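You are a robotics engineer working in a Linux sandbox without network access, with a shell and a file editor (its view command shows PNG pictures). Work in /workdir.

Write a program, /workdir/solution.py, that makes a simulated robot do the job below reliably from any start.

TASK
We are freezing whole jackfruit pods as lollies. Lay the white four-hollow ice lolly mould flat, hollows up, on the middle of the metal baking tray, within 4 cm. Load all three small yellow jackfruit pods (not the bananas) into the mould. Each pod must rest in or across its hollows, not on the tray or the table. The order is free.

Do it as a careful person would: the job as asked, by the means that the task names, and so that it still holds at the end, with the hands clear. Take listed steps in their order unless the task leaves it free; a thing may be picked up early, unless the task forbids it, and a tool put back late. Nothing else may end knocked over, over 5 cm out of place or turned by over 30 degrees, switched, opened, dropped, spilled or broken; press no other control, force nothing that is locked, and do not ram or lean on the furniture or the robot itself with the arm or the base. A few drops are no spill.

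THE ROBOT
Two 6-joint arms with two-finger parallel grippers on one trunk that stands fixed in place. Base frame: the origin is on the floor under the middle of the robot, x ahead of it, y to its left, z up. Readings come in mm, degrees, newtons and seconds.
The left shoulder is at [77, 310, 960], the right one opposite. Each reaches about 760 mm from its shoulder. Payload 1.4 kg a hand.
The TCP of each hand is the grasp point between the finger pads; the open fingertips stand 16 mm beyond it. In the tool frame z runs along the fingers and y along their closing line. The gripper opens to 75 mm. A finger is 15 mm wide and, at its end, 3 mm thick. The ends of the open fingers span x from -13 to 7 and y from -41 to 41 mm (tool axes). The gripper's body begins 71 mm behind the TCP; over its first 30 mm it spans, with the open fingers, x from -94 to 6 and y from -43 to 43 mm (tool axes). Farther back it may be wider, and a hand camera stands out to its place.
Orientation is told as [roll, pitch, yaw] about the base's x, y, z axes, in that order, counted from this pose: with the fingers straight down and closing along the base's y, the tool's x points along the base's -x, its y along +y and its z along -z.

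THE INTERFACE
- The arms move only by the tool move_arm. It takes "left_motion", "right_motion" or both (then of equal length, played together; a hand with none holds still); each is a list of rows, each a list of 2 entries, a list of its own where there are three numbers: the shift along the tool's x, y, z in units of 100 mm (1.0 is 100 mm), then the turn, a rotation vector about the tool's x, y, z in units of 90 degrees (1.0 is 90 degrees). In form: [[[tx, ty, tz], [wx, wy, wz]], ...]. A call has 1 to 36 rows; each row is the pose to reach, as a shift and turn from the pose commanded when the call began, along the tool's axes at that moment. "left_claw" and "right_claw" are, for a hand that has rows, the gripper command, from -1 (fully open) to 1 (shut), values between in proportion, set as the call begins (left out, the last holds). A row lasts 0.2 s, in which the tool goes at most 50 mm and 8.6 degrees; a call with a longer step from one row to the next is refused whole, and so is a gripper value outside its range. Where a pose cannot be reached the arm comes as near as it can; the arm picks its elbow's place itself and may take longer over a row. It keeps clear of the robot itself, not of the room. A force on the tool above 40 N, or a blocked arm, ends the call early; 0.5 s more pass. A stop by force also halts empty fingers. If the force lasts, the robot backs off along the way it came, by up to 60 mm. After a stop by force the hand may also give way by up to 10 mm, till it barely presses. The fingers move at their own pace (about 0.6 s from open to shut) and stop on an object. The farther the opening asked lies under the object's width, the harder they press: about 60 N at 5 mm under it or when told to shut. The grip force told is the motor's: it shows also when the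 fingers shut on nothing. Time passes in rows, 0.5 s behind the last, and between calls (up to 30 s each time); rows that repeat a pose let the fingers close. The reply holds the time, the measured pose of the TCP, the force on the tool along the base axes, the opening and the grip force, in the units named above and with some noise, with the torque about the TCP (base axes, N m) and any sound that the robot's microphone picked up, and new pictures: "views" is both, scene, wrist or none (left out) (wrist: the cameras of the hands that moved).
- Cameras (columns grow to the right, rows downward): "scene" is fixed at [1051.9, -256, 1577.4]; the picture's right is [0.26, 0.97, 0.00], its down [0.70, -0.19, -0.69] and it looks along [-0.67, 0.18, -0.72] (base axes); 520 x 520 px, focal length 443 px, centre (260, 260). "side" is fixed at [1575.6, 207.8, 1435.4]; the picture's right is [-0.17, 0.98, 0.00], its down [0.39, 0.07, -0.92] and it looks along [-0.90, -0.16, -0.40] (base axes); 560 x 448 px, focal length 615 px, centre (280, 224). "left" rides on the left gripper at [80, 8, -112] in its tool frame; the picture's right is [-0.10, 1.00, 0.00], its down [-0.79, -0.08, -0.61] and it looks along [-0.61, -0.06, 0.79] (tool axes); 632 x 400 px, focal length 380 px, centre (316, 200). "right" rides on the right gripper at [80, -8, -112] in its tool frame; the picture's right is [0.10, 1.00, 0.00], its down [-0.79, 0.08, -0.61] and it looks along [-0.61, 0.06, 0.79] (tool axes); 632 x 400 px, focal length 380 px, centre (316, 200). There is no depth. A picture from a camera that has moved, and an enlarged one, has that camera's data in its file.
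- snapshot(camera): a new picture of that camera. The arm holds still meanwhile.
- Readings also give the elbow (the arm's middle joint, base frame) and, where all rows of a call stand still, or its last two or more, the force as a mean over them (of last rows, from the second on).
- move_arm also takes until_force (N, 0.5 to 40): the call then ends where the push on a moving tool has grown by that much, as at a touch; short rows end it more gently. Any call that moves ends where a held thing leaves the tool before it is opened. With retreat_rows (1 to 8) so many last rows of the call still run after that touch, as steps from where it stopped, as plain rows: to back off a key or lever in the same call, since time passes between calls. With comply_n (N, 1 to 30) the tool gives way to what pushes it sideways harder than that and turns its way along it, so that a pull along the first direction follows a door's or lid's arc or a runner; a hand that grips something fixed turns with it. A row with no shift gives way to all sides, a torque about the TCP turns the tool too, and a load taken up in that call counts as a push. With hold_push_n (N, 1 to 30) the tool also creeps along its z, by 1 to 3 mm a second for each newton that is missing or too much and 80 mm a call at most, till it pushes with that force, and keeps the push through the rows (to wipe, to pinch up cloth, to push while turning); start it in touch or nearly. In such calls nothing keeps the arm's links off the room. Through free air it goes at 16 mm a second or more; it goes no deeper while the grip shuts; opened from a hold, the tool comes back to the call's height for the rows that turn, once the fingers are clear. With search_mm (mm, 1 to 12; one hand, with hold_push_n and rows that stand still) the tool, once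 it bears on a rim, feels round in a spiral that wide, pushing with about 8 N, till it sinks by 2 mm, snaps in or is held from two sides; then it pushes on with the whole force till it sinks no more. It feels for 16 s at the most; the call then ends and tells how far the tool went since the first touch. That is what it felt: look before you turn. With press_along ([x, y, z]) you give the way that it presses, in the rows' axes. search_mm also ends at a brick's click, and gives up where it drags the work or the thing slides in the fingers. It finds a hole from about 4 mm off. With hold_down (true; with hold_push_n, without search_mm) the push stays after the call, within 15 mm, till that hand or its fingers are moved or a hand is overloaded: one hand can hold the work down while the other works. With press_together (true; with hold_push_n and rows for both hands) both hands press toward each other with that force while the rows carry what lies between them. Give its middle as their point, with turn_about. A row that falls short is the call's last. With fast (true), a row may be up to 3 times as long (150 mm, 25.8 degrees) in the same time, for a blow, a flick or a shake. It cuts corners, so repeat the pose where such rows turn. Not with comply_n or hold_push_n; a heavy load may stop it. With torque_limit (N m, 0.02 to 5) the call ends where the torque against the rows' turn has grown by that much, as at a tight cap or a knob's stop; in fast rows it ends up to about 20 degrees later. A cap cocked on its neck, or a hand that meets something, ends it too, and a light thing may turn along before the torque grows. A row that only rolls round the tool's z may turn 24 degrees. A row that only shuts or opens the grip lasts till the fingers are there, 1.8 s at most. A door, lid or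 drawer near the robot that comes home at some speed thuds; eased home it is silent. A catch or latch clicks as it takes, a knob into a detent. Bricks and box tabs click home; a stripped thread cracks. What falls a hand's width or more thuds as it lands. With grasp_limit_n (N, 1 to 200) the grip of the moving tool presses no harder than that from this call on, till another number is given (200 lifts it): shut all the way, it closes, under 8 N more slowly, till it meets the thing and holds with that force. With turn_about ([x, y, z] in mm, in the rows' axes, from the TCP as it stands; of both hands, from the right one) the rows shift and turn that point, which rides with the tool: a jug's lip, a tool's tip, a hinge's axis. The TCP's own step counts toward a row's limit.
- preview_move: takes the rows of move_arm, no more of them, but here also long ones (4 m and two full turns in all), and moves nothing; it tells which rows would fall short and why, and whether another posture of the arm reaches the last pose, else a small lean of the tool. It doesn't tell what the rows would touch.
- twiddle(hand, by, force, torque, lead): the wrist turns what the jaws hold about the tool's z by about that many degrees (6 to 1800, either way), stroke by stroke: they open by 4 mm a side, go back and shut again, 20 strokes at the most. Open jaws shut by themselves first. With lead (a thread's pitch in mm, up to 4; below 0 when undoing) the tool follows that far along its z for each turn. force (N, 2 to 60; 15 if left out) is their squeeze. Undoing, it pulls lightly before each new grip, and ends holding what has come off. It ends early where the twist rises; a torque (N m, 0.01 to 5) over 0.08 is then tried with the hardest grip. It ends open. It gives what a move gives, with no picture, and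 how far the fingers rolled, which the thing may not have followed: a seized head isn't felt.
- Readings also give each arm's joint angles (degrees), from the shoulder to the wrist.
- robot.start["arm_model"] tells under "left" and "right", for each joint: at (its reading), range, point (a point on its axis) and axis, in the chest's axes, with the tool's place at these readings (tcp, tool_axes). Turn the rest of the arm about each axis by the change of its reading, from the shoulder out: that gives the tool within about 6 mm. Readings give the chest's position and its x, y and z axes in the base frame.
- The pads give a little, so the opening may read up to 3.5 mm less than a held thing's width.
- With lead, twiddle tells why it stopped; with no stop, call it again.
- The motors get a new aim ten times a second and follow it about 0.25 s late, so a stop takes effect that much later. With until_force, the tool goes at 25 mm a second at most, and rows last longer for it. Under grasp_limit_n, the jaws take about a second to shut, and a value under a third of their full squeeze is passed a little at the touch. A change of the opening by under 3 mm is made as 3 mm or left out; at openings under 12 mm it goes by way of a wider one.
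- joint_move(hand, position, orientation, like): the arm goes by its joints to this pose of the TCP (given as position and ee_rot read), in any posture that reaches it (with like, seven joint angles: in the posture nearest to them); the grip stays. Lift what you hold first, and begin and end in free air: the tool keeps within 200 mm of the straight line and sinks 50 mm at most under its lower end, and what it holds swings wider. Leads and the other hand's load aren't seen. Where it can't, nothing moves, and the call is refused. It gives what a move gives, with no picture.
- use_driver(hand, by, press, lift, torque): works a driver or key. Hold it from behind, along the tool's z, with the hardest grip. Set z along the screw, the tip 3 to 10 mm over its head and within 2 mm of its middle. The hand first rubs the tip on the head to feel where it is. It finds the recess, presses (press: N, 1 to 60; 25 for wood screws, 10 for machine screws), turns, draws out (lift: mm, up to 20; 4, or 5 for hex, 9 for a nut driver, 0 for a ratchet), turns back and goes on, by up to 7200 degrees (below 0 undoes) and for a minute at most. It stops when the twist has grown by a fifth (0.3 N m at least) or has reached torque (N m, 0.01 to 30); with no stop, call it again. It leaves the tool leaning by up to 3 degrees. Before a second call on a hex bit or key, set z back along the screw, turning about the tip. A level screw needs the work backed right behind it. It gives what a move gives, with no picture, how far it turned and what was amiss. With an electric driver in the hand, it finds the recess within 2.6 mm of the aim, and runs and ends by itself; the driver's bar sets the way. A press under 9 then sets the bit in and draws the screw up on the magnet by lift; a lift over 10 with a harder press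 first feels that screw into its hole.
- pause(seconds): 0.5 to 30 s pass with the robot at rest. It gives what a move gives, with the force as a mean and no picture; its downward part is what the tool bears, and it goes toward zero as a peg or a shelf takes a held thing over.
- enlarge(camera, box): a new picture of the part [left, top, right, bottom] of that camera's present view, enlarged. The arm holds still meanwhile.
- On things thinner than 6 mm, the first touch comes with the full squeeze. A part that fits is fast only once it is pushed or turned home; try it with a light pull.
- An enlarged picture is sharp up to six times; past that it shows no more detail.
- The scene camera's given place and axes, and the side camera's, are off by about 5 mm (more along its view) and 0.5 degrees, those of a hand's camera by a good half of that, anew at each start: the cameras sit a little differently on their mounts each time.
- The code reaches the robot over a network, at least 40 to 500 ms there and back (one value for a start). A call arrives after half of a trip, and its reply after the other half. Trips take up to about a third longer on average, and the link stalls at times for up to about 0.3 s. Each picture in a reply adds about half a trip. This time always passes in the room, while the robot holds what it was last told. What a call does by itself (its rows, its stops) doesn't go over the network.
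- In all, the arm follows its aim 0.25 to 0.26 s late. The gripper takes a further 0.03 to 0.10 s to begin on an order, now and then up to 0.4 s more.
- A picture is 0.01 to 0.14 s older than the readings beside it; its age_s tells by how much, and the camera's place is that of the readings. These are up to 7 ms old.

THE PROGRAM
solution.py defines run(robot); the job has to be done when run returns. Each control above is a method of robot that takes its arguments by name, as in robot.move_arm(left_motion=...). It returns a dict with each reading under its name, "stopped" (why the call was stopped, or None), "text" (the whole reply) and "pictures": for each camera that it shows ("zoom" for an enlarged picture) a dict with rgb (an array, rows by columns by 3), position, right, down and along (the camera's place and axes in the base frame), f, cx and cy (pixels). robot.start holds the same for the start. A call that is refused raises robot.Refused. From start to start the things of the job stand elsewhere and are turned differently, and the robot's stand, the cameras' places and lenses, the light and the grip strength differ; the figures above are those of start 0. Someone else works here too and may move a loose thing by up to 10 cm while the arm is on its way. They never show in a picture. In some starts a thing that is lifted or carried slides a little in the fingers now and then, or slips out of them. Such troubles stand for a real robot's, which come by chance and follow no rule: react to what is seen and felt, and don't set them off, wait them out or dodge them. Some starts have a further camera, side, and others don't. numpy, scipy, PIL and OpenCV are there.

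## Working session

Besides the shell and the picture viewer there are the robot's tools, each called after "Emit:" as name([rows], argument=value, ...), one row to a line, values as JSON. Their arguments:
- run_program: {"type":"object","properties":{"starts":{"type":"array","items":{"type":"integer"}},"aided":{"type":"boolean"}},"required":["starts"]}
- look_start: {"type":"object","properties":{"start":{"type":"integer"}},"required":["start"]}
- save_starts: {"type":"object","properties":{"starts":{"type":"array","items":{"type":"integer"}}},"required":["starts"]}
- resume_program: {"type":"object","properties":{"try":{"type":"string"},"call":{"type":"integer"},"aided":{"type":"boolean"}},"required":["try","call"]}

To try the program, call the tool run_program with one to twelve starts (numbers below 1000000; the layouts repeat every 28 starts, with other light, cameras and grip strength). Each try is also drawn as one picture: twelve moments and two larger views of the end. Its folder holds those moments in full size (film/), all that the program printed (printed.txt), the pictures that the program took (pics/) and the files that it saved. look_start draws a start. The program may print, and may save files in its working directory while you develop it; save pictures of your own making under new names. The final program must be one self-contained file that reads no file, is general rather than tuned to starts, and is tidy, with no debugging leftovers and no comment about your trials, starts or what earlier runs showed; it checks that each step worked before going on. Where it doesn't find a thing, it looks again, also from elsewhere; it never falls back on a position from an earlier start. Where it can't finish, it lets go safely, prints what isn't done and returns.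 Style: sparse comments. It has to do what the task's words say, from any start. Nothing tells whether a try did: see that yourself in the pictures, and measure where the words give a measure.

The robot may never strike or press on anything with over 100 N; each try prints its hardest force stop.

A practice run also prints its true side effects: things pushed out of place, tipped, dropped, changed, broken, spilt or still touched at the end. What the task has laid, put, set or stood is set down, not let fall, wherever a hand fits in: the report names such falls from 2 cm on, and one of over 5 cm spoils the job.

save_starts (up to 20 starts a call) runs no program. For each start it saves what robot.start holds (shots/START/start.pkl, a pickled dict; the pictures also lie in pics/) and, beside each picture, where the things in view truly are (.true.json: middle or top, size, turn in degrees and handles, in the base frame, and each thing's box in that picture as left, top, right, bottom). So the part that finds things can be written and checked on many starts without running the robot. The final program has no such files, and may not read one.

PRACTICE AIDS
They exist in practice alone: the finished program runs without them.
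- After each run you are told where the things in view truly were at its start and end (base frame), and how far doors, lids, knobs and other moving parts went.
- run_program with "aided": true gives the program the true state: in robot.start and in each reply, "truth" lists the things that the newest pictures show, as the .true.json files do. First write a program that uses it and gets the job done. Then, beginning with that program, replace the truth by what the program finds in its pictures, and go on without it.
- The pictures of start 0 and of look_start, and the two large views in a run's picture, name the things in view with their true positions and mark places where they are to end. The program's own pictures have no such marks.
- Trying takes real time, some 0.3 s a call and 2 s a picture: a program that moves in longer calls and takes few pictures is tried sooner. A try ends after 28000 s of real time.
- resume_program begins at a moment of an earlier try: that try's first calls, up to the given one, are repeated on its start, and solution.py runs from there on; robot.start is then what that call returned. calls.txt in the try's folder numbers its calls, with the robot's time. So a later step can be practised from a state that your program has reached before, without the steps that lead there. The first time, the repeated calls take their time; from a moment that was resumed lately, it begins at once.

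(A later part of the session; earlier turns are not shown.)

```bash
cd /workdir && cat src/d_arm.py src/e_plan.py
```

```text
# ---------------------------------------------------------------- arms

class Setback(Exception):
    """A step did not work; the job is looked at afresh."""


class Reach:
    """Closed-form check of how much room an arm's joints have left at a pose."""

    def __init__(self, model, chest):
        base, shoulder, _, elbow, pitch, swing, roll = chest(model["point"])
        tool = chest @ Pose(np.array(model["tcp"], float), np.array(model["tool_axes"], float).T)
        wrist = roll + tool.R[:, 2] * ((swing - roll) @ tool.R[:, 2])
        self.base = np.r_[base[:2], shoulder[2]]
        self.wrist = tool.inverse()(wrist)
        self.links = np.linalg.norm(np.diff([self.base, shoulder, elbow, pitch, wrist], axis=0), axis=1)
        self.pitch_limit, self.roll_limit = model["range"][4][1], model["range"][6][1]
        self.pitch_zero = self.posture(tool)[1] - model["at"][4]

    def plane(self, tool):
        """The wrist from the arm's base, the way the arm stretches out and the way its neck points."""
        w = tool(self.wrist) - self.base
        out = np.r_[w[:2], 0] / np.hypot(*w[:2])
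        return w, out, np.arctan2(tool.R[:, 2] @ out, tool.R[2, 2]) % (2 * np.pi)

    def posture(self, tool):
        hip, upper, fore, neck = self.links
        w, out, pointing = self.plane(tool)
        r, h = w @ out - hip - neck * np.sin(pointing), w[2] - neck * np.cos(pointing)
        d = np.hypot(r, h)
        forearm = np.arctan2(r, h) + np.arccos(np.clip((d * d + fore ** 2 - upper ** 2) / (2 * d * fore), -1, 1))
        swing_axis = out * np.cos(pointing) - UP * np.sin(pointing)
        roll = np.arccos(np.clip(tool.R[:, 0] @ swing_axis, -1, 1))
        return upper + fore - d, np.degrees(pointing - forearm), np.degrees(roll)

    def slack(self, tool):
        """About how many mm are left to the nearest limit."""
        stretch, pitch, roll = self.posture(tool)
        return min(stretch, 3 * (self.pitch_limit - abs(pitch - self.pitch_zero)), 2 * (self.roll_limit - roll))

    def wrist_motions(self, tool):
        """Shift and turn of the tool for one degree of each of the three wrist joints."""
        w, out, pointing = self.plane(tool)
        neck, side = out * np.sin(pointing) + UP * np.cos(pointing), np.cross(UP, out)
        axes = np.array([side, np.cross(side, neck), tool.R[:, 2]])
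        levers = tool.p - self.base - w + np.outer([self.links[3], 0, 0], neck)
        return np.c_[np.cross(np.radians(axes), levers), axes]


class Hand:
    """An arm with its camera. It takes and gives true poses: the readings' errors are learnt by sight."""

    def __init__(self, robot, name):
        self.robot, self.name = robot, name
        start = robot.start
        chest = Pose(np.array(start["chest position"], float), np.array(start["chest axes"], float).T)
        self.reach = Reach(start["arm_model"][name], chest)
        self.side = np.sign(self.reach.base[1])
        self.errors = np.zeros(4)  # of the three wrist joints and of the height
        self.doubt = np.diag([4.0, 4.0, 4.0, 2.0]) ** 2
        self.mount = Fit(Pose(np.zeros(3)), 0.0, 0.0)
        self.note(start)
        self.command = self.read
        self.rising_lag = 11.0  # how far the tool stays under its command when it rises
        self.held = None  # the width of what the fingers hold
        self.taken_at = None
        self.find_fingers(start["pictures"][name])

    def note(self, reply):
        R = Rotation.from_euler("xyz", reply[self.name + "_ee_rot"], degrees=True).as_matrix()
        self.read = Pose(np.array(reply[self.name + "_position"], float), R @ FINGERS_DOWN)
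        self.opening = reply[self.name + "_opening"]

    def error_motions(self, tool):
        motions = self.reach.wrist_motions(tool)
        motions[:, :3] -= self.reach.wrist_motions(Pose(tool.p, FINGERS_DOWN))[:, :3]
        return np.r_[motions, [np.r_[UP, 0, 0, 0]]]

    def corrected(self, read):
        error = self.errors @ self.error_motions(read)
        return Pose(read.p + error[:3], from_rotvec(error[3:]) @ read.R)

    def reading_at(self, tool):
        read = tool
        for _ in range(2 * self.errors.any()):
            read = tool @ self.corrected(read).inverse() @ read
        return read

    def reaches(self, tool, margin=20.0):
        """Whether the tool can get to this pose and be lifted from it."""
        read = self.reading_at(tool)
        return min(self.reach.slack(read), self.reach.slack(read.shifted(35 * UP))) > margin

    @property
    def pose(self):
        return self.corrected(self.read)

    def learn(self, seen, z, yaw):
        """Correct the errors by a thing that is seen at one pose but known to lie level at this height and yaw."""
        turn_error = rotvec(turn("z", yaw) @ seen.R.T)
        lever = seen.p - self.pose.p
        motions = self.error_motions(self.read)
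        rise = motions[:, 2] + np.cross(np.radians(motions[:, 3:]), lever)[:, 2]
        H = np.c_[motions[:, 3:], rise].T
        self.doubt = self.doubt + np.diag([0.6, 0.6, 0.6, 1.0]) ** 2
        noise = np.diag([0.5, 0.5, 1.5 + 0.3 * abs(turn_error[2]), 1.0]) ** 2
        weight, surprise = np.linalg.inv(H @ self.doubt @ H.T + noise), np.r_[turn_error, z - seen.p[2]]
        if surprise @ weight @ surprise < 20:
            gain = self.doubt @ H.T @ weight
            self.errors = self.errors + gain @ surprise
            self.doubt = self.doubt - gain @ H @ self.doubt

    def tool_view(self, picture):
        view = View.of(picture)
        return replace(view, camera=self.read.inverse() @ view.camera)

    def find_fingers(self, picture):
        """The fingers' outline in the picture tells how the camera really sits on its mount."""
        view = self.tool_view(picture)
        fits = [fit_edges(view, finger_edges(self.opening), Pose(np.array(start, float)), (4, 4, 4, 0.1, 0.1, 0.1),
                          view.camera.p, 12) for start in ((0, 0, 0), (5, 0, -4), (-5, 0, 4))]
        self.mount = best(fits + [self.mount])

    def view(self, picture):
        view = self.tool_view(picture)
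        view.camera = self.mount.pose.inverse() @ view.camera
        finger = np.r_[FINGER, [(7, 26, -70), (7, 0, -75), (-94, 0, -70)]] + [0, self.opening / 2, 0]
        body = [(7, -75, -66), (7, 75, -66), (7, 75, -100), (7, -75, -100)]
        for outline in (finger, finger * [1, -1, 1], body):
            cv2.fillPoly(view.clear, [np.rint(view.project(outline)).astype(np.int32)], 0)
        return replace(view, camera=self.pose @ view.camera, clear=cv2.erode(view.clear, np.ones((9, 9))))

    def look(self):
        return self.view(self.robot.snapshot(camera=self.name)["pictures"][self.name])

    def steer(self, command, pace=40.0, opening=None, **options):
        """Lead the commanded pose along a straight line, pace mm a row."""
        step = self.command.inverse() @ command
        w = rotvec(step.R)
        n = int(np.clip(np.ceil(max(np.linalg.norm(step.p) / pace, np.linalg.norm(w) / 8)), 1, 36))
        options[self.name + "_motion"] = [[(step.p * k / n / 100).tolist(), (w * k / n / 90).tolist()]
                                          for k in [*range(1, n + 1)] + [n] * (opening is not None and n == 1)]
        if opening is not None:
            options[self.name + "_claw"] = 1 - 2 * min(opening, FULL_OPENING) / FULL_OPENING
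        reply = self.robot.move_arm(**options)
        self.note(reply)
        self.command = self.read if reply["stopped"] or "out of reach" in reply["text"] else command
        if self.held and (self.opening < 0.5 * self.held or "left the tool" in str(reply["stopped"])):
            self.held = None
            raise Setback(f"the {self.name} hand lost what it held")
        if reply["stopped"]:
            raise Setback(f"the {self.name} arm stopped: {reply['stopped']}")

    def go(self, target, aside=15.0, above=30.0, pace=40.0, opening=None, lag=None):
        """Move to within aside mm of the target and at most above mm over it; tell whether the hand got there.

        The soft joints trail their command, so it is set lag mm above the target and then corrected by the readings.
        """
        goal = self.reading_at(target)
        way = goal.p - self.read.p
        if lag is None:
            lag = self.rising_lag * (way[2] > -10 or above > 10)
        far = np.linalg.norm(way) > 15 or np.linalg.norm(rotvec(goal.R @ self.read.R.T)) > 6
        if far or opening is not None or self.command.p[2] < min(goal.p[2], self.read.p[2]) - 12:
            self.steer(goal.shifted(lag * UP), pace, opening)
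        for _ in range(4):
            miss, w = goal.p - self.read.p, goal.R @ self.read.R.T
            along, across, rise = miss @ turn("z", target.yaw)
            if abs(along) < max(1.5 * aside, 3.5) and abs(across) < aside and -above < rise < 3:
                break
            miss[2] = rise if rise > 0 else 0.8 * rise if above < 10 or -rise > above else 0
            command = Pose(self.command.p + miss, w @ self.command.R)
            if abs(command.p - goal.p).max() > 30 or command.p[2] < goal.p[2] - 20:
                break
            self.steer(command)
        if way[2] > 15:
            self.rising_lag = np.clip(self.command.p[2] - self.read.p[2], 6, 25)
        miss = goal.p - self.read.p
        return np.hypot(*miss[:2]) < 2 * aside + 4 and -above - 3 < miss[2] < 8

    def must_go(self, target, *limits, **options):
        if not self.go(target, *limits, **options):
            raise Setback(f"the {self.name} hand did not get to its place")

    def hover(self, target, opening=None):
        self.must_go(target, 4, 15, opening=opening)

    def carry(self, target, height):
        """Lift, then go to over the target in short stages that keep close to height(place)."""
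        self.must_go(Pose(np.r_[self.pose.p[:2], height(self.pose.p)], self.pose.R), 8, pace=15)
        start = self.pose
        stages = int(np.linalg.norm((target.p - start.p)[:2]) / STAGE) + 1
        w = rotvec(target.R @ start.R.T)
        for share in np.arange(1, stages + 1) / stages:
            place = start.p + share * (target.p - start.p)
            self.must_go(Pose(np.r_[place[:2], height(place)], from_rotvec(share * w) @ start.R), 8,
                         lag=self.command.p[2] - self.read.p[2])

    def touch_down(self):
        """Sink till the fingertips rest lightly on what is under them, 15 mm at most; return the TCP's height."""
        self.steer(Pose(np.r_[self.command.p[:2], self.read.p[2] - 19], self.command.R), pace=5)
        return self.pose.p[2]

    def grip(self, force, least, most):
        self.steer(self.command, opening=0, grasp_limit_n=force)
        if not least < self.opening < most:
            raise Setback(f"the {self.name} hand's grip missed")
        self.held, self.taken_at = self.opening, self.pose

    def open(self, opening):
        self.held = None
        self.steer(self.command, opening=opening)

    def empty(self):
        self.open(12)
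        self.held = self.opening if self.opening > 17 else None
        return not self.held

    def rise(self, z):
        if self.pose.p[2] < z - 5:
            self.go(Pose(np.r_[self.pose.p[:2], z], self.pose.R), 6, pace=20)

    def park(self):
        place = Pose(PARKED * [1, self.side, 1], FINGERS_DOWN)
        if np.linalg.norm(self.pose.p - place.p) > 50:
            self.rise(CLEAR_Z)
            self.go(place, 30, opening=FULL_OPENING)


# ---------------------------------------------------------------- planning

MOULD_BOX = Pose(np.array([-MOULD_TABS / 2, 0.0, 0.0])), MOULD_HALF + [MOULD_TABS / 2, 0]


def footprint(mould):
    return (mould @ MOULD_BOX[0])(grid(MOULD_BOX[1], 9))


def beyond(pose, half, points, radius=0.0):
    """How far the points lie outside a box with rounded corners, seen from above; below 0 they are inside."""
    d = abs(pose.inverse()(points)[..., :2]) - half + radius
    return np.linalg.norm(np.maximum(d, 0), axis=-1) + np.minimum(d.max(-1), 0) - radius


@dataclass
class Table:
    """What lies where: the tray at its rim, the mould at its top, pods at their middles."""
    tray: Pose
    mould: Pose
    loose: list
    loaded: list  # in the mould's frame

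    def shifted(self, by):
        loose = [pod.shifted(by) for pod in self.loose]
        return Table(self.tray.shifted(by), self.mould.shifted(by), loose, self.loaded)

    def without(self, pod):
        return replace(self, loose=[other for other in self.loose if other is not pod])

    def ground(self, points, margin=0.0):
        tray = np.interp(beyond(self.tray, TRAY_FLOOR_HALF, points) + margin, (0, 11), (TRAY_FLOOR, TRAY_RIM))
        return TABLE_Z + tray * (beyond(self.tray, TRAY_HALF, points, 20) < margin)

    def height(self, points, margin, with_mould=True):
        """The highest thing within margin of each point."""
        z, pods = self.ground(points, margin), list(self.loose)
        if with_mould:
            z = np.maximum(z, self.mould.p[2] * (beyond(self.mould @ MOULD_BOX[0], MOULD_BOX[1], points) < margin))
            pods += [(self.mould @ pod).shifted(15 * UP) for pod in self.loaded
                     if abs(pod.p[1] - HOLLOW_Y).min() > 15 or abs(wrap(pod.yaw, 180)) > 45]
        for pod in pods:
            z = np.maximum(z, (pod.p[2] + POD_HALF[2]) * (beyond(pod, POD_HALF[:2], points, POD_HALF[1]) < margin))
        return z

    def room(self, tool, opening, with_mould=True, margin=3.0):
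        """Whether the fingers and the camera stay off everything."""
        finger = np.array([(x, y + opening / 2, z) for z, front, thick in ((16, -7, 3), (4, -17, 5), (-10, -29, 8))
                           for x in (front, 6.5) for y in (0, thick)])
        points = np.r_[tool(np.r_[finger, finger * [1, -1, 1]]), tool(CAMERA) + grid((20, 20), 3) - 22 * UP]
        return (points[:, 2] > self.height(points, margin, with_mould)).all()

    def level_under_mould(self):
        """The height of what the mould lies on, unless that is uneven."""
        ground = self.ground(footprint(self.mould), -4)
        return ground[0] if np.ptp(ground) == 0 else None

    def off_middle(self):
        return np.linalg.norm((self.mould(MOULD_MIDDLES) - self.tray.p)[:, :2], axis=1).max()

    def mould_laid(self):
        return self.off_middle() < CENTRED and self.level_under_mould() is not None

    def gap(self):
        """The narrowest gap between the mould and a loose pod."""
        ends = np.array([-1, 1])[:, None] * [POD_HALF[0] - POD_HALF[1], 0, 0]
        gaps = [beyond(self.mould @ MOULD_BOX[0], MOULD_BOX[1], pod(ends)).min() for pod in self.loose]
        return min(gaps, default=np.inf) - POD_HALF[1]

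    def misfit(self):
        """What speaks against the mould's place: it is off the middle, or leaves no room to take a pod."""
        if self.level_under_mould() != TABLE_Z + TRAY_FLOOR:
            return np.inf
        off = np.linalg.norm((self.mould(MOULD_MIDDLES.mean(0)) - self.tray.p)[:2])
        return (3 * off if self.off_middle() < CENTRED - 3 else 150 + 0.2 * off) + 5 * max(0, 22 - self.gap())

    def empty_hollows(self):
        return [y for y in HOLLOW_Y if all(abs(pod.p[1] - y) > 42 for pod in self.loaded)]


@dataclass
class Plan:
    cost: float
    hand: Hand
    thing: Pose
    grasp: Pose
    opening: float
    release: Pose
    hollow: bool = False  # the release is over a hollow of the mould
    failed: tuple = ()  # yaws of the grasps that were tried on this pod before


def cheapest(plans):
    return min(filter(None, plans), key=lambda plan: plan.cost, default=None)


def lean_cost(lean):
    """Leaning gives reach, but the hand's camera sees less and less."""
    return lean + 3 * max(0, lean - 36)


def tips_at(point, yaw, lean):
    """The tool's pose with the fingertips over this point and their lowest corner at its height."""
    R = tool_axes(yaw, lean)
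    return Pose(point - R @ TIP + UP * FINGER[2, 0] * np.sin(np.radians(lean)), R)


def mould_goals(table):
    """Free places for the mould on the tray's floor with their costs, the best first."""
    heading = table.mould.yaw - wrap(table.mould.yaw - table.tray.yaw, 180)
    offsets = (-42, -33, -24, -18, -12, -8, -4, 0, 4, 8, 12, 18, 24, 33, 42)
    goals = []
    for dx, dy, twist in product(offsets, offsets, (0, -6, 6)):
        goal = Pose.flat(*table.tray([dx, dy, 0])[:2], TABLE_Z + TRAY_FLOOR + MOULD_HEIGHT, heading + twist)
        goal = goal @ Pose(-MOULD_MIDDLES.mean(0))
        laid = replace(table, mould=goal)
        if table.ground(footprint(goal), 7).max() == TABLE_Z + TRAY_FLOOR and laid.gap() > 4:
            goals.append((laid.misfit() + 2 * abs(twist), goal))
    return sorted(goals, key=lambda goal: goal[0])


def mould_grips(table, hand):
    """Ways to pinch a wall between empty hollows: cost, the tool in the mould's frame and the opening."""
    blocked = [y for y in HOLLOW_Y if y not in table.empty_hollows()]
    walls = [wall for wall in WALL_Y if all(abs(wall - y) > 40 for y in blocked)]
    for lean, wall, yaw in product(LEANS, walls, (0, 180)):
        cost = 1.5 * lean_cost(max(lean, 12)) + wall ** 2 / 300 + 0.1 * abs(lean - 12)
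        for cramp, opening, depth in ((0, 48, 16), (10, 34, 16), (40, 34, 9)):
            grip = tips_at(np.array([-15.0, wall, -depth]), yaw, lean)
            if hand.reaches(table.mould @ grip) and table.room(table.mould @ grip, opening, False):
                yield cost + cramp, grip, opening
                break


def plan_mould(table, hand):
    """Lay the mould on the tray's middle, or as near to that as the hand reaches."""
    misfit = table.misfit()
    goals = [(cost, goal) for cost, goal in mould_goals(table) if cost < misfit - 15]
    plan = None
    for effort, grip, opening in mould_grips(table, hand):
        for cost, goal in goals:
            if plan and cost + effort >= plan.cost:
                break
            if hand.reaches(goal @ grip) and table.room(goal @ grip, 30, False):
                plan = Plan(cost + effort, hand, table.mould, table.mould @ grip, opening, goal @ grip)
    return plan


def pod_grasps(table, hand, pod, failed):
    """Ways to take a pod by its sides or by its ends; one that may graze something or has failed costs more."""
    for twist, flip, lean in product((0, -18, 18, 90, -72, 72), (0, 180), LEANS):
        grasp = tips_at(pod.p + UP * (POD_TIPS - POD_HALF[2]), pod.yaw + twist + flip, lean)
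        by_ends = abs(twist) > 45
        openings = (FULL_OPENING, 68) if by_ends else (62, 55, 48)
        for (cramp, margin), opening in product(((0, 3), (35, 0), (90, -4), (160, -8)), openings):
            if hand.reaches(grasp) and table.room(grasp, opening, margin=margin):
                cost = 0.5 * lean_cost(lean) + abs(wrap(twist, 90)) + 50 * by_ends + 2 * (openings[0] - opening)
                cost += sum(max(0, 35 - abs(wrap(grasp.yaw - yaw, 180))) for yaw in failed)
                yield cost + cramp, by_ends, lean, grasp, opening
                break


def hollow_cost(table, pod, y):
    """A middle hollow leaves an end wall free to pinch, and no pod should be carried over a loaded one."""
    def on_the_way(places):
        return sum((place - y) * (table.mould.inverse()(pod.p)[1] - y) > 0 for place in places)

    to_come = on_the_way(table.mould.inverse()(other.p)[1] for other in table.loose)
    passed = on_the_way(other.p[1] for other in table.loaded) + max(0, to_come - on_the_way(table.empty_hollows()))
    return 10 * (abs(y) > HOLLOW_PITCH) + 30 * passed


def pod_releases(table, hand, pod, spot):
    """Ways to put a pod on the spot, or else into or across an empty hollow."""
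    if spot:
        goals = [(0, spot.shifted(UP * (POD_TIPS - POD_HALF[2])))]
    else:
        goals = []
        for y in table.empty_hollows():
            cost = hollow_cost(table, pod, y)
            goals += [(cost + abs(skew), table.mould @ Pose.flat(-10 if skew else -5, y, -3.5, skew))
                      for skew in (0, -12, 12)]
            goals.append((cost + 60, table.mould @ Pose.flat(-10, y, 3, 90)))
    for (cost, goal), twist, lean in product(goals, (0, 90, 180, 270), LEANS):
        release, by_ends = tips_at(goal.p, goal.yaw + twist, lean), twist % 180 == 90
        if hand.reaches(release) and table.room(release, 72 if by_ends else 48, with_mould=bool(spot)):
            yield cost + lean_cost(lean), by_ends, lean, release


def plan_pod(table, hand, pod, failed=(), spot=None):
    rest = table.without(pod)
    grasps = list(pod_grasps(rest, hand, pod, failed))
    releases = list(pod_releases(rest, hand, pod, spot)) if grasps else []
    distance = 0.25 * np.linalg.norm(pod.p - table.mould.p)
    plans = [Plan(distance + a[0] + b[0] + 0.4 * abs(a[2] - b[2]), hand, pod, a[3], a[4], b[3], not spot, failed)
             for a, b in product(grasps, releases) if a[1] == b[1] and abs(a[2] - b[2]) <= 18]
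    for plan in sorted(plans, key=lambda plan: plan.cost):
        halfway = from_rotvec(rotvec(plan.release.R @ plan.grasp.R.T) / 2) @ plan.grasp.R
        if hand.reaches(Pose((plan.grasp.p + plan.release.p) / 2, halfway), 0):
            return plan
    return None


def plan_handover(table, hand, other, pod, failed):
    """Put a pod where the other hand can load it from. Between the pod and the tray there is surely table."""
    rest, plans = table.without(pod), []
    for share, twist in product(np.arange(0, 1, 0.15), (0, -30, 30)):
        x, y, _ = pod.p + share * (table.tray.p - pod.p)
        spot = Pose.flat(x, y, 0, np.degrees(np.arctan2(y - other.reach.base[1], x - other.reach.base[0])) + twist)
        under = rest.height(spot(grid(POD_HALF, 5)), 12)
        if np.ptp(under) == 0 and under[0] <= TABLE_Z + TRAY_FLOOR:
            spot.p[2] = under[0] + POD_HALF[2]
            second = plan_pod(replace(rest, loose=rest.loose + [spot]), other, spot)
            first = second and plan_pod(table, hand, pod, failed, spot)
            plans.append(first and replace(first, cost=first.cost + 2 * second.cost))
    return cheapest(plans)


def viewpoint(hand, point, yaw, least_lean):
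    """A pose within reach from which the hand's camera has the point in clear view."""
    radial = np.degrees(np.arctan2(*(point - hand.reach.base)[1::-1]))
    for heading, distance in ((yaw, 220), (radial, 220), (radial, 320)):
        for lean in range(least_lean, 43, 6):
            R = tool_axes(heading, lean)
            place = point - R @ (CAMERA + distance * np.array([-0.485, 0, 0.875]))
            tool = Pose(np.r_[place[:2], max(place[2], CLEAR_Z)], R)
            if hand.reaches(tool, 8):
                return tool
    raise Setback(f"the {hand.name} hand cannot get a look")
```

```bash
cd /workdir && cat src/f_job.py
```

```text
# ---------------------------------------------------------------- the job

def sort_pods(view, pods, tray, mould):
    """Split the pods of a view into the loose ones and those in the mould."""
    loose, loaded = [], []
    for pod in pods:
        in_mould = mould.inverse() @ at_height(view, pod, mould.p[2] - 6)
        if abs(in_mould.p[0]) < 38 and abs(in_mould.p[1]) < 110:
            loaded.append(in_mould)
        else:
            on_tray = beyond(tray, TRAY_HALF, pod.p) < 0
            loose.append(at_height(view, pod, TABLE_Z + TRAY_FLOOR * on_tray + POD_HALF[2]))
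    return loose, loaded


class Job:
    def __init__(self, robot):
        self.robot = robot
        self.hands = [Hand(robot, name) for name in HANDS]
        pictures = robot.start["pictures"]
        self.fixed = {name: View.of(pictures[name]) for name in sorted(pictures) if name not in HANDS}
        self.tried = []

    # ---- looking

    def enlarged(self, camera, points):
        view = self.fixed[camera]
        size = np.array(view.rgb.shape[1::-1])
        pixels = view.project(points)
        low = np.clip(pixels.min(0), 0, size - 60)
        box = np.r_[low, np.clip(pixels.max(0), low + 60, size)].astype(int).tolist()
        return View.of(self.robot.enlarge(camera=camera, box=box)["pictures"]["zoom"])

    def views(self):
        """The fixed cameras' views and then, while more are asked for, the hands' from high over the table."""
        for camera in self.fixed:
            yield camera, View.of(self.robot.snapshot(camera=camera)["pictures"][camera])
        for hand in self.hands:
            for y, lean in product((360, 120), (3, 16, 30)):
                hand.go(Pose(np.array([370.0, y * hand.side, 1020.0]), tool_axes(0, lean)))
                yield hand.name, hand.look()
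            hand.park()

    def spot_tray(self, camera, view):
        fit = find_tray(view.greys_only(), WORK_MIDDLE, WORK_HALF, range(-90, 90, 3), 3.0)
        close = self.enlarged(camera, fit.pose(grid(TRAY_HALF + 80, 2))) if camera in self.fixed else view
        fit = find_tray(close, fit.pose.p, 80, fit.pose.yaw + np.arange(-8, 9, 2), 2.0)
        return fit.pose if fit.agree > 0.45 and fit.seen > 0.45 else None

    def spot_mould(self, camera, view, tray):
        """The mould, if it shows, and the closest view of it."""
        fit = find_mould(view, TABLE_Z + MOULD_HEIGHT, WORK_MIDDLE, WORK_HALF, range(0, 360, 5), 3.0)
        z = TABLE_Z + MOULD_HEIGHT + TRAY_FLOOR * bool(tray and beyond(tray, TRAY_HALF, fit.pose.p) < 0)
        if camera in self.fixed:
            close = self.enlarged(camera, fit.pose(grid(MOULD_HALF + 75, 2)))
            fit = find_mould(close, z, fit.pose.p, 70, fit.pose.yaw + np.r_[-6:7:3, 174:187:3], 2.0)
            found = fit.agree > 0.45 and fit.seen > 0.35
        else:
            close, fit = view, find_mould_closely(view, at_height(view, fit.pose, z), view.camera.p)
            found = fit.agree > 0.7 and fit.seen > 0.6
        return at_height(close, fit.pose, z) if found else None, close

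    def survey(self):
        """Find the things with the hands out of the way, from as many sides as it takes."""
        for hand in self.hands:
            hand.park()
        tray, mould, paired, loose, loaded, unsorted = None, None, False, [], [], []
        for camera, view in self.views():
            own_tray = None if paired else self.spot_tray(camera, view)
            own_mould, close = self.spot_mould(camera, view, own_tray or tray)
            if own_tray and own_mould:
                tray, mould, paired = own_tray, own_mould, True
            tray, mould = tray or own_tray, mould or own_mould
            unsorted.append((view, close, own_mould))
            while tray and mould and unsorted:
                view, close, own_mould = unsorted.pop(0)
                pods = find_pods(view, TABLE_Z + POD_HALF[2], WORK_MIDDLE, WORK_HALF)
                loose = loose or sort_pods(view, pods, tray, own_mould or mould)[0]
                if own_mould:
                    pods = find_pods(close, own_mould.p[2] - 6, own_mould.p, 160)
                    loaded = max(loaded, sort_pods(close, pods, tray, own_mould)[1], key=len)
            if paired and (loose or len(loaded) >= PODS):
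                break
        for hand in self.hands:
            hand.park()
        if not (tray and mould):
            raise Setback("the tray or the mould is not to be seen")
        return Table(tray, mould, loose, loaded)

    def see_mould(self, hand, expected, within, view=None):
        if hand.pose(CAMERA)[2] < expected.p[2] + 24:  # its top would show edge-on
            return expected
        fit = find_mould_closely(view or hand.look(), expected, hand.pose.p)
        if fit.agree < 0.5 or fit.seen < 0.2:
            raise Setback("the mould is not in the hand's view")
        corners = grid(MOULD_HALF / 2, 2)
        if np.linalg.norm(fit.pose(corners) - expected(corners), axis=1).max() > within:
            raise Setback("the mould is not where it was")
        return fit.pose

    def see_lying_mould(self, hand, table, within, view=None):
        """The mould as the hand sees it. Where it lies level, that also shows the hand's own errors."""
        seen = self.see_mould(hand, table.mould, within, view)
        relative, level = hand.pose.inverse() @ seen, table.level_under_mould()
        if level is not None:
            hand.learn(seen, level + MOULD_HEIGHT, table.mould.yaw)
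        return hand.pose @ relative

    def sight_mould(self, hand, table, yaw):
        """The table, brought into line with what this hand sees of the mould and its load."""
        hand.go(viewpoint(hand, table.mould.p, yaw, 12))
        picture = self.robot.snapshot(camera=hand.name)["pictures"][hand.name]
        hand.find_fingers(picture)
        mould = self.see_lying_mould(hand, table, np.inf, hand.view(picture))
        offset = (mould.p - table.mould.p) * [1, 1, 0]
        moved = np.linalg.norm(offset) > 55  # more than the cameras can disagree
        table = replace(table if moved else table.shifted(offset), mould=mould)
        view = hand.view(picture)
        _, loaded = sort_pods(view, find_pods(view, mould.p[2] - 6, mould.p, 160, False), table.tray, mould)
        return replace(table, loaded=max(loaded, table.loaded, key=len))

    def see_pods(self, hand, expected, within):
        """The pod that is expected, and its neighbours."""
        pods = find_pods(hand.look(), expected.p[2], expected.p, 120, False)
        pods.sort(key=lambda pod: np.linalg.norm(pod.p - expected.p))
        if not pods or np.linalg.norm(pods[0].p - expected.p) > within:
            raise Setback("the pod is not where it was")
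        return pods

    def see_tray_under(self, table, mould):
        """The tray, measured by a fixed camera against the mould that is held over it."""
        for camera in self.fixed:
            view = self.enlarged(camera, table.tray(grid(TRAY_HALF + 110, 2))).greys_only()
            tray = find_tray(view, table.tray.p, 120, table.tray.yaw + np.arange(-20, 21, 2), 2.0)
            held = find_mould(view, mould.p[2], mould.p, 46, mould.yaw + np.arange(-6, 7, 3), 2.0)
            if min(tray.agree, held.agree) > 0.45 and min(tray.seen, held.seen) > 0.35:
                return tray.pose.shifted(mould.p - held.pose.p)
        return table.tray

    # ---- handling

    def set_down(self, hand, place):
        """Lower what is held till it bears on its support, and let go."""
        hand.go(place.shifted(-UP), 3, 3.5, pace=12)
        hand.open(hand.held + 14)
        hand.rise(CLEAR_Z)

    def take_mould(self, table, plan):
        """Pinch the mould and lift it; return the table, the mould's goal and the hand's pose in the mould's frame."""
        hand = plan.hand
        table = self.sight_mould(hand, table, plan.grasp.yaw)
        plan = plan_mould(table, hand)
        if not plan:
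            raise Setback("the mould is out of reach")
        grip = table.mould.inverse() @ plan.grasp
        hand.hover(plan.grasp.shifted(32 * UP), plan.opening)
        mould = self.see_lying_mould(hand, table, 15)
        hand.hover((mould @ grip).shifted(32 * UP))
        hand.must_go(mould @ grip, 2, 2.5, pace=12)
        mould = self.see_mould(hand, mould, 10)
        hand.grip(MOULD_GRIP, 3, 28)
        goal, grip = plan.release @ grip.inverse(), mould.inverse() @ hand.pose
        hand.must_go(hand.pose.shifted(max(CARRIED_MOULD - mould.p[2], 20) * UP), 8, pace=15)
        return table, goal, self.see_mould(hand, hand.pose @ grip.inverse(), 30).inverse() @ hand.pose

    def carry_mould(self, hand, goal, grip):
        """Carry the mould level to over the goal, and see how it sits in the fingers then."""
        mould = hand.pose @ grip.inverse()
        level = Pose.flat(*mould.p[:2], CARRIED_MOULD, mould.yaw) @ grip
        hand.steer(Pose(hand.command.p, level.R @ hand.pose.R.T @ hand.command.R))
        hand.carry(goal @ grip, lambda place: level.p[2])
        return self.see_mould(hand, hand.pose @ grip.inverse(), 40).inverse() @ hand.pose

    def lay_mould(self, table, plan):
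        hand = plan.hand
        table, goal, grip = self.take_mould(table, plan)
        grip = self.carry_mould(hand, goal, grip)
        mould = hand.pose @ grip.inverse()
        table = replace(table, tray=self.see_tray_under(table, mould), mould=mould)
        goal = next((goal for _, goal in mould_goals(table) if hand.reaches(goal @ grip, 10)), None)
        if goal is None:
            raise Setback("no place on the tray is within reach")
        self.set_down(hand, goal @ self.carry_mould(hand, goal, grip))

    def straddle(self, hand, pod, grasp, opening):
        """Aim from above and lower the open fingers beside the pod; return the pod and the grasp as aimed."""
        hand.hover(grasp.shifted(34 * UP), opening)
        by = self.see_pods(hand, pod, 15)[0].p - pod.p
        hand.hover(grasp.shifted(by + 34 * UP))
        hand.go(grasp.shifted(by), 2, 2.5, pace=12)
        return pod.shifted(by), grasp.shifted(by)

    def take_pod(self, table, plan):
        """Grip the pod; return the table without it, the plan and how far the pod hangs under the TCP."""
        hand, pod = plan.hand, plan.thing
        hand.go(viewpoint(hand, pod.p, plan.grasp.yaw, 0))
        seen, *others = self.see_pods(hand, pod, 60)
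        near = [other for other in others if np.linalg.norm(other.p - seen.p) < 70]
        far = [other for other in table.loose if np.linalg.norm(other.p - pod.p) > 70]
        table = replace(table, loose=[seen] + near + far)
        if plan.hollow:
            plan = plan_pod(table, hand, seen, plan.failed)
        else:
            plan = plan_handover(table, hand, self.hands[1 - self.hands.index(hand)], seen, plan.failed)
        if not plan:
            raise Setback("the pod is out of reach")
        self.tried[-1].grasp = plan.grasp
        pod, grasp = self.straddle(hand, seen, plan.grasp, plan.opening)
        felt = hand.touch_down() + POD_TIPS - grasp.p[2]
        if felt > 14:
            raise Setback("the fingers do not get down beside the pod")
        by = min(felt, 4) * UP
        pod, _ = self.straddle(hand, pod.shifted(by), grasp.shifted(by), plan.opening)
        if not shows_pod(hand.look(), pod):
            raise Setback("the pod is not between the fingers")
        hand.grip(POD_GRIP, 18, plan.opening - 3)
        return table.without(seen), plan, hand.pose.p[2] - min(pod.p[2], seen.p[2]) + POD_HALF[2]

    def lower_into(self, hand, mould, place, deeper):
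        """Lower the hand to a place in the mould's frame, aiming anew if a finger comes down on a wall."""
        for _ in range(3):
            target = mould @ place
            hand.hover(target.shifted(22 * UP))
            hand.go(target.shifted(8 * UP), 1.2, 2.5, pace=10)
            hand.go(target.shifted(-deeper * UP), 1.8, 2)
            mould = self.see_mould(hand, mould, 15)
            if hand.pose.p[2] < target.p[2] + max(2.5, 2.5 - deeper):
                break
        return mould

    def drop_in(self, hand, table, release):
        """Let the pod go as deep in the hollow as the fingers fit.

        They open till they bear on its walls, so they ease off before they rise; shutting then shows they are empty.
        """
        hand.hover(release.shifted(22 * UP))
        place, mould = table.mould.inverse() @ release, self.see_lying_mould(hand, table, 20)
        for deeper in (np.clip(2 * (35 - hand.held), 0, 4), -2, -6):
            mould = self.lower_into(hand, mould, place, deeper)
            hand.open(hand.held + 8)
            hand.open(hand.opening - 5)
            hand.rise(hand.pose.p[2] + 25)
            if hand.empty():
                return
        raise Setback("the pod does not leave the fingers")

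    def move_pod(self, table, plan):
        hand = plan.hand
        if plan.hollow:
            pod = table.loose.index(plan.thing)
            table = self.sight_mould(hand, table, plan.release.yaw)
            plan = replace(plan, thing=table.loose[pod])
        table, plan, hang = self.take_pod(table, plan)
        hand.carry(plan.release, lambda place: table.height(place, POD_HALF[0] + STAGE) + CLEARANCE + hang)
        if plan.hollow:
            self.drop_in(hand, table, plan.release)
        else:
            self.set_down(hand, plan.release)

    def let_go(self, hand):
        """After a setback: put back whatever is held where it was taken from."""
        for _ in range(3):
            try:
                if hand.held:
                    hand.carry(hand.taken_at, lambda place: hand.taken_at.p[2] + 40)
                    self.set_down(hand, hand.taken_at)
                hand.park()
                return
            except (Setback, self.robot.Refused) as trouble:
                print(f"While letting go: {trouble}")
        hand.open(FULL_OPENING)

    # ---- deciding

    def tried_at(self, thing):
        return [plan for plan in self.tried if np.linalg.norm(plan.thing.p - thing.p) < 25]

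    def tries(self, plan):
        return sum(old.hand is plan.hand and old.hollow == plan.hollow for old in self.tried_at(plan.thing))

    def next_step(self, table):
        """The mould first, then a pod, if need be by way of the other hand; what fails again and again waits."""
        movers = self.hands if not table.mould_laid() or table.gap() < 14 else []
        pods = [(pod, [old.grasp.yaw for old in self.tried_at(pod)]) for pod in table.loose if len(table.loaded) < PODS]
        pairs = (self.hands, self.hands[::-1])
        waiting = []
        for plans in ((plan_mould(table, hand) for hand in movers),
                      (plan_pod(table, hand, *pod) for hand, pod in product(self.hands, pods)),
                      (plan_handover(table, *hands, *pod) for hands, pod in product(pairs, pods))):
            plan = cheapest(replace(plan, cost=plan.cost + 25 * self.tries(plan)) for plan in plans if plan)
            if plan and self.tries(plan) < 3:
                return plan
            waiting.append(plan)
        return min(filter(None, waiting), key=self.tries, default=None)

    def work(self):
        """Survey and take one step at a time; return what is left undone."""
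        undone = ["the tray and the mould were not found"]
        for steps_left in range(MOST_STEPS, -1, -1):
            try:
                table = self.survey()
                undone = ["the mould does not lie on the middle of the tray"] * (not table.mould_laid())
                undone += [f"only {len(table.loaded)} of {PODS} pods are in the mould"] * (len(table.loaded) < PODS)
                plan = undone and steps_left and self.next_step(table)
                if not plan:
                    break
                self.tried.append(plan)
                if plan.thing is table.mould:
                    self.lay_mould(table, plan)
                else:
                    self.move_pod(table, plan)
            except (Setback, self.robot.Refused) as trouble:
                print(f"Starting afresh: {trouble}")
                for hand in self.hands:
                    self.let_go(hand)
        return undone


def run(robot):
    undone = Job(robot).work()
    print("Not done: " + "; ".join(undone) if undone else "Done: the mould is on the tray with all three pods in it.")
```

```bash
cd /workdir && cat t15.py | head -60; cat build.sh; time python3 t15.py 2>&1 | cut -c1-200 | tail -70
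```

```text
import pickle,json,time,sys,numpy as np
from per import *
class FR: pass
def truth(i): return json.load(open(f'shots/{i}/pics/000_scene.true.json'))['things']
def P(p): return f'{np.round(p.p)} y{p.yaw:.0f} l{p.tilt:.0f}'
def play(J,tb):
    J.tried=[]
    for k in range(9):
        if tb.mould_laid() and len(tb.loaded)==3: break
        t0=time.time(); p=J.next_step(tb)
        if not p: break
        J.tried.append(p)
        if p.thing is tb.mould:
            g=tb.mould.inverse()@p.grasp; tb=replace(tb,mould=p.release@g.inverse()); print(f'   M {p.hand.name:5} wall {g.p[1]:.0f} lean {g.tilt:.0f} off {(tb.mould(MOULD_MIDDLES.mean(0))-tb.tray.p)[:2].round()} yaw {tb.mould.yaw:.0f} cost {p.cost:.0f} {time.time()-t0:.1f}s')
        else:
            print(f'   P {p.hand.name:5} {P(p.grasp)} o{p.opening} -> {P(p.release)} {p.hollow} cost {p.cost:.0f} {time.time()-t0:.1f}s'); tb=tb.without(p.thing)
            q=Pose.flat(*p.release(TIP)[:2],810.5,p.thing.yaw+p.release.yaw-p.grasp.yaw)
            if p.hollow: q.p[2]=tb.mould.p[2]-6; tb.loaded=tb.loaded+[tb.mould.inverse()@q]
            else: tb.loose=tb.loose+[q]
    if len(tb.loaded)<3 or not tb.mould_laid(): print('   FAIL')
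def job(i):
    r=FR(); r.start=pickle.load(open(f'shots/{i}/start.pkl','rb')); return Job(r)
if __name__=='__main__':
  seen=set()
  for i in range(28):
    TT=truth(i); T={t['name']:t for t in TT}; x,y=T['baking tray']['centre'][:2]
    if (x,y) in seen: continue
    seen.add((x,y)); print(i,x,y)
    play(job(i),Table(Pose.flat(x,y,818,0),Pose.flat(x+39,y+350,826,0),[Pose.flat(*t['centre'],t['yaw']-8) for t in TT if t['name']=='jackfruit pod'],[]))
#!/bin/bash
cd /workdir; cat src/a_head.py src/b_view.py src/c_find.py src/d_arm.py src/e_plan.py src/f_job.py > per.py; cat per.py dev/log.py > solution.py; python3 -c "import solution"
   M left  wall 61 lean 36 off [0. 0.] yaw -0 cost 69 0.7s
   P right [ 439. -337.  820.] y-8 l0 o62 -> [ 545. -130.  844.] y-0 l18 True cost 91 1.0s
   P right [ 459. -430.  821.] y-8 l0 o62 -> [ 545. -191.  844.] y-0 l15 True cost 117 0.6s
   P right [417. 152. 821.] y82 l33 o62 -> [543. -70. 844.] y-0 l24 True cost 118 0.3s
1 530.0 50.0
   M left  wall 0 lean 24 off [0. 0.] yaw -0 cost 37 0.4s
   P left  [418. 313. 821.] y-98 l6 o62 -> [543.  80. 844.] y-0 l24 True cost 108 0.9s
   P right [ 434. -186.  821.] y-8 l18 o62 -> [540.  20. 843.] y-0 l36 True cost 118 0.6s
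   P right [ 457. -280.  822.] y-8 l9 o62 -> [542. -41. 844.] y-0 l27 True cost 135 0.2s
2 580.0 -50.0
   M left  wall 61 lean 36 off [-4.  4.] yaw -0 cost 86 0.5s
   P right [ 485. -286.  821.] y-8 l15 o62 -> [587. -76. 843.] y-0 l33 True cost 114 0.9s
   P left  [469. 216. 821.] y-98 l18 o62 -> [586.  45. 843.] y-0 l36 True cost 135 0.6s
   P right [ 507. -380.  822.] y-8 l9 o62 -> [ 588. -137.  844.] y-0 l27 True cost 135 0.2s
3 480.0 50.0
   M left  wall 0 lean 12 off [0. 0.] yaw -0 cost 18 0.5s
   P left  [368. 311. 820.] y-98 l0 o62 -> [496.  80. 844.] y-0 l12 True cost 91 1.0s
   P right [ 387. -187.  821.] y-8 l9 o62 -> [492.  20. 844.] y-0 l27 True cost 105 0.6s
   P right [ 409. -280.  821.] y-8 l0 o62 -> [495. -41. 844.] y-0 l18 True cost 121 0.2s
4 580.0 -100.0
   M left  wall 117 lean 36 off [-4.  0.] yaw -0 cost 114 0.7s
   P right [ 487. -337.  821.] y-8 l9 o62 -> [ 588. -130.  844.] y-0 l27 True cost 104 0.9s
   P right [ 507. -430.  822.] y-8 l6 o62 -> [ 589. -191.  844.] y-0 l24 True cost 130 0.5s
   P right [467. 150. 820.] y82 l42 o62 -> [587. -70. 843.] y-0 l33 True cost 140 0.2s
5 530.0 -50.0
   M left  wall 61 lean 27 off [ 0. -0.] yaw -0 cost 54 0.5s
   P right [ 437. -287.  821.] y-8 l6 o62 -> [543. -80. 844.] y-0 l24 True cost 100 0.9s
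   P right [ 459. -380.  821.] y-8 l0 o62 -> [ 545. -141.  844.] y-0 l18 True cost 121 0.5s
   P left  [418. 213. 821.] y-98 l9 o62 -> [542.  41. 844.] y-0 l27 True cost 123 0.3s
6 630.0 -150.0
   M left  wall 117 lean 42 off [-42.  24.] yaw -0 cost 298 0.7s
   M right wall 0 lean 36 off [0. 0.] yaw -0 cost 56 0.4s
   P right [ 534. -386.  821.] y-8 l18 o62 -> [ 640. -180.  843.] y-0 l36 True cost 118 0.9s
   P right [ 554. -479.  822.] y-8 l18 o62 -> [ 641. -241.  843.] y-0 l33 True cost 144 0.6s
   P right [516. 100. 820.] y82 l45 o62 -> [ 639. -120.  843.] y-0 l39 True cost 160 0.3s
7 480.0 -100.0
   M left  wall 61 lean 27 off [ 0. -0.] yaw -0 cost 54 0.7s
   P right [ 389. -337.  820.] y-8 l0 o62 -> [ 498. -130.  843.] y-0 l6 True cost 75 1.0s
   P right [ 409. -430.  821.] y-8 l0 o62 -> [ 499. -191.  843.] y-0 l3 True cost 100 0.6s
   P right [367. 155. 821.] y82 l24 o62 -> [496. -70. 844.] y-0 l12 True cost 103 0.3s
9 530.0 0.0
   M left  wall 61 lean 21 off [ 0. -0.] yaw -0 cost 45 0.5s
   P right [ 437. -237.  821.] y-8 l9 o62 -> [542. -30. 844.] y-0 l27 True cost 105 1.0s
   P left  [418. 263. 821.] y-98 l9 o62 -> [542.  30. 844.] y-0 l27 True cost 113 0.6s
   P right [ 458. -330.  821.] y-8 l3 o62 -> [544. -91. 844.] y-0 l21 True cost 126 0.2s
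17 530.0 -150.0
   M left  wall 117 lean 36 off [0. 0.] yaw -0 cost 102 0.9s
   P right [ 439. -387.  820.] y-8 l0 o62 -> [ 545. -180.  844.] y-0 l15 True cost 87 1.0s
   P right [417. 105. 821.] y82 l24 o62 -> [ 545. -120.  844.] y-0 l18 True cost 106 0.6s
   P right [ 459. -480.  821.] y-8 l0 o62 -> [ 546. -241.  844.] y-0 l12 True cost 113 0.2s
19 630.0 0.0
   M left  wall 61 lean 42 off [ 0. -0.] yaw -0 cost 105 0.5s
   P left  [519. 267. 821.] y-98 l21 o62 -> [635.  93. 843.] y-12 l39 True cost 162 0.8s
   P right [ 532. -236.  821.] y-8 l27 o62 -> [633. -33. 842.] y12 l45 True cost 171 0.5s
   P right [ 553. -329.  822.] y-8 l21 o62 -> [635. -93. 843.] y12 l39 True cost 174 0.2s
20 480.0 -50.0
   M left  wall 61 lean 18 off [ 0. -0.] yaw -0 cost 40 0.6s
   P right [ 389. -287.  820.] y-8 l0 o62 -> [496. -80. 844.] y-0 l12 True cost 83 1.0s
   P right [ 409. -380.  821.] y-8 l0 o62 -> [ 498. -141.  843.] y-0 l6 True cost 104 0.6s
   P left  [368. 211. 820.] y-98 l0 o62 -> [495.  41. 844.] y-0 l18 True cost 109 0.3s
22 580.0 -150.0
   M left  wall 117 lean 45 off [0. 0.] yaw -0 cost 157 0.9s
   P right [ 487. -387.  821.] y-8 l6 o62 -> [ 593. -180.  844.] y-0 l24 True cost 100 0.9s
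   P right [467. 102. 821.] y82 l33 o62 -> [ 592. -120.  844.] y-0 l30 True cost 122 0.6s
   P right [ 507. -480.  822.] y-8 l9 o62 -> [ 593. -241.  844.] y-0 l24 True cost 131 0.2s
26 480.0 0.0
   M left  wall 61 lean 12 off [0. 0.] yaw -0 cost 30 0.5s
   P right [ 389. -237.  820.] y-8 l0 o62 -> [495. -30. 844.] y-0 l18 True cost 91 1.2s
   P left  [368. 261. 820.] y-98 l0 o62 -> [495.  30. 844.] y-0 l18 True cost 99 0.6s
   P right [ 409. -330.  821.] y-8 l0 o62 -> [496. -91. 844.] y-0 l12 True cost 113 0.2s
real	0m35.044s
user	0m35.161s
sys	0m0.038s
```

Emit:
resume_program(try="013_start9", call=284, aided=true)

```text
start 9: the program crashed; ended at 383 s after 0 calls; force stops 0; side effects: none; picture: runs/014_start9/film.png
truly, at the start (base frame, mm): ice lolly mould middle [551.0, 350.0, 813.0], turned -90.0 degrees; tray top [530.0, 0.0, 804.0], turned -90.0 degrees; jackfruit pod middle [439.0, -237.0, 810.0], turned 0.0 degrees; jackfruit pod middle [418.0, 261.0, 810.0], turned -90.0 degrees; jackfruit pod middle [459.0, -330.0, 811.0], turned 0.0 degrees; baking tray middle [530.0, 0.0, 809.0], turned -90.0 degrees; linen drawer middle [607.0, -195.0, 698.0], slid to 0.0 (shut 0.0, open 340.0)
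truly, at the end (base frame, mm): ice lolly mould middle [532.0, 35.0, 817.0], turned -90.0 degrees; tray top [530.0, 0.0, 804.0], turned -90.0 degrees; jackfruit pod middle [537.0, -61.0, 821.0], turned -7.0 degrees; jackfruit pod middle [542.0, 64.0, 815.0], turned -171.0 degrees; jackfruit pod middle [552.0, 4.0, 816.0], turned -9.0 degrees; cutlery drawer middle [607.0, 395.0, 698.0], slid to 0.0 (shut 0.0, open 340.0)
truly, parts that move: linen drawer slides from 0 (shut) to 340 (open) mm: 0 at the start, 0 to 0 on the way, 0 at the end; cutlery drawer slides from 0 (shut) to 340 (open) mm: 0 at the start, 0 to 0 on the way, 0 at the end; dial turns from 0 (shut) to 355 (open) degrees: 0 at the start, 0 to 0 on the way, 0 at the end
Traceback (most recent call last):
  File "solution.py", line 1247, in run
    _run(_Proxy(robot))
    ~~~~^^^^^^^^^^^^^^^
  File "solution.py", line 1201, in run
    undone = Job(robot).work()
             ~~~^^^^^^^
  File "solution.py", line 900, in __init__
    self.hands = [Hand(robot, name) for name in HANDS]
                  ~~~~^^^^^^^^^^^^^
  File "solution.py", line 488, in __init__
    self.find_fingers(start["pictures"][name])
                      ~~~~~~~~~~~~~~~~~^^^^^^
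KeyError: 'left'
```

```bash
cd /workdir && cat dev/log.py; tail -3 runs/013_start9/calls.txt | cut -c1-200; sed -n 280,290p runs/013_start9/calls.txt | cut -c1-160
```

```text
# ---- development footer
import pickle as _pickle, time as _time
np.set_printoptions(suppress=True)
_run = run
_LOG = []
class _Proxy:
    def __init__(s, r): s._r = r; s.start = r.start; s.Refused = r.Refused; _LOG.append(('start', {}, r.start))
    def __getattr__(s, n):
        f = getattr(s._r, n)
        def g(**kw):
            o = f(**kw); _LOG.append((n, kw, o)); return o
        return g
def note(*a): _LOG.append(('note', {}, ' '.join(str(np.round(x, 1)) if isinstance(x, (np.ndarray, float)) else str(x) for x in a)))
def _spy(cls, name, text):
    f = getattr(cls, name)
    def g(self, *a, **k):
        try:
            r = f(self, *a, **k)
        except Exception as e:
            note(name, 'RAISED', repr(e)); raise
        note(name, *text(self, r, *a, **k)); return r
    setattr(cls, name, g)
def _P(p): return f'{np.round(p.p, 1)} yaw {p.yaw:.1f} tilt {p.tilt:.1f}'
_spy(Hand, 'go', lambda s, r, t, *a, **k: (s.name, _P(t), 'miss', s.pose.p - t.p, 'open', s.opening, 'lag', s.command.p[2] - s.read.p[2], '' if r else 'SHORT'))
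_spy(Hand, 'open', lambda s, r, o: (s.name, o, s.opening))
_spy(Job, 'survey', lambda s, r: ('=====', 'off', float(r.off_middle()), 'loose', len(r.loose), 'loaded', [np.round([*p.p[:2], wrap(p.yaw, 180)]).tolist() for p in r.loaded], 'rel', (r.mould([-18, 0, 0]) - r.tray.p)[:2]))
for _n in ('lay_mould', 'move_pod'): _spy(Job, _n, lambda *a: ('ok',))
_spy(Hand, 'grip', lambda s, r, *a, **k: (s.name, s.opening))
_spy(Hand, 'empty', lambda s, r: (s.name, r, s.opening))
_spy(Hand, 'touch_down', lambda s, r: (s.name, float(r), 'force', _LOG[-1][2][s.name + '_force']))
_spy(Hand, 'learn', lambda s, r, *a, **k: (s.name, s.errors))
def _wrapf(name, text):
    f = globals()[name]
    def g(*a, **k):
        t = _time.process_time(); r = f(*a, **k); note(name, text(r), f'{_time.process_time() - t:.1f}s'); return r
    globals()[name] = g
for _n in ('find_tray', 'find_mould', 'find_mould_closely'): _wrapf(_n, lambda f: f'{_P(f.pose)} agree {f.agree:.2f} seen {f.seen:.2f}')
_wrapf('shows_pod', str)
_wrapf('find_pods', lambda r: '; '.join(_P(p) for p in r))
_spy(Job, 'next_step', lambda s, r, t: (r and f'{"MOULD" if r.thing is t.mould else "POD"} {r.hand.name} cost {r.cost:.0f} grasp {_P(r.grasp)} o{r.opening} release {_P(r.release)} {r.hollow}',))
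def run(robot):
    try:
        _run(_Proxy(robot))
    finally:
        _pickle.dump(_LOG, open('log.pkl', 'wb'))
        open('notes.txt', 'w').write('\n'.join(f'{i} {o}' if n == 'note' else f'{i} [{n}] {o.get("stopped") or ""}' for i, (n, k, o) in enumerate(_LOG) if n != 'move_arm' or o.get('stopped')))
282 378.8 s snapshot
283 380.8 s enlarge
284 382.8 s enlarge
280 375.7 s move_arm
281 378.7 s move_arm
282 378.8 s snapshot
283 380.8 s enlarge
284 382.8 s enlarge
```

```bash
cd /workdir && cat > dev/resume.py <<'EOF'

_run2 = run
def run(robot):
    s = dict(robot.start); s["pictures"] = {}
    for c in ("scene", "side", "left", "right"):
        try: s["pictures"][c] = robot.snapshot(camera=c)["pictures"][c]
        except robot.Refused: pass
    robot.start = s
    _run2(robot)
EOF
./build.sh && cat dev/resume.py >> solution.py
```

```text
(no output)
```

Emit:
resume_program(try="013_start9", call=284, aided=true)

```text
start 9: the program ran to its end; ended at 424 s after 34 calls; force stops 0; side effects: none; picture: runs/015_start9/film.png
truly, at the start (base frame, mm): ice lolly mould middle [551.0, 350.0, 813.0], turned -90.0 degrees; tray top [530.0, 0.0, 804.0], turned -90.0 degrees; jackfruit pod middle [439.0, -237.0, 810.0], turned 0.0 degrees; jackfruit pod middle [418.0, 261.0, 810.0], turned -90.0 degrees; jackfruit pod middle [459.0, -330.0, 811.0], turned 0.0 degrees; baking tray middle [530.0, 0.0, 809.0], turned -90.0 degrees; linen drawer middle [607.0, -195.0, 698.0], slid to 0.0 (shut 0.0, open 340.0)
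truly, at the end (base frame, mm): ice lolly mould middle [535.0, 0.0, 817.0], turned -90.0 degrees; tray top [530.0, 0.0, 804.0], turned -90.0 degrees; jackfruit pod middle [541.0, -96.0, 820.0], turned -7.0 degrees; jackfruit pod middle [545.0, 28.0, 815.0], turned -171.0 degrees; jackfruit pod middle [554.0, -32.0, 816.0], turned -9.0 degrees
truly, parts that move: linen drawer slides from 0 (shut) to 340 (open) mm: 0 at the start, 0 to 0 on the way, 0 at the end; cutlery drawer slides from 0 (shut) to 340 (open) mm: 0 at the start, 0 to 0 on the way, 0 at the end
Done: the mould is on the tray with all three pods in it.
```

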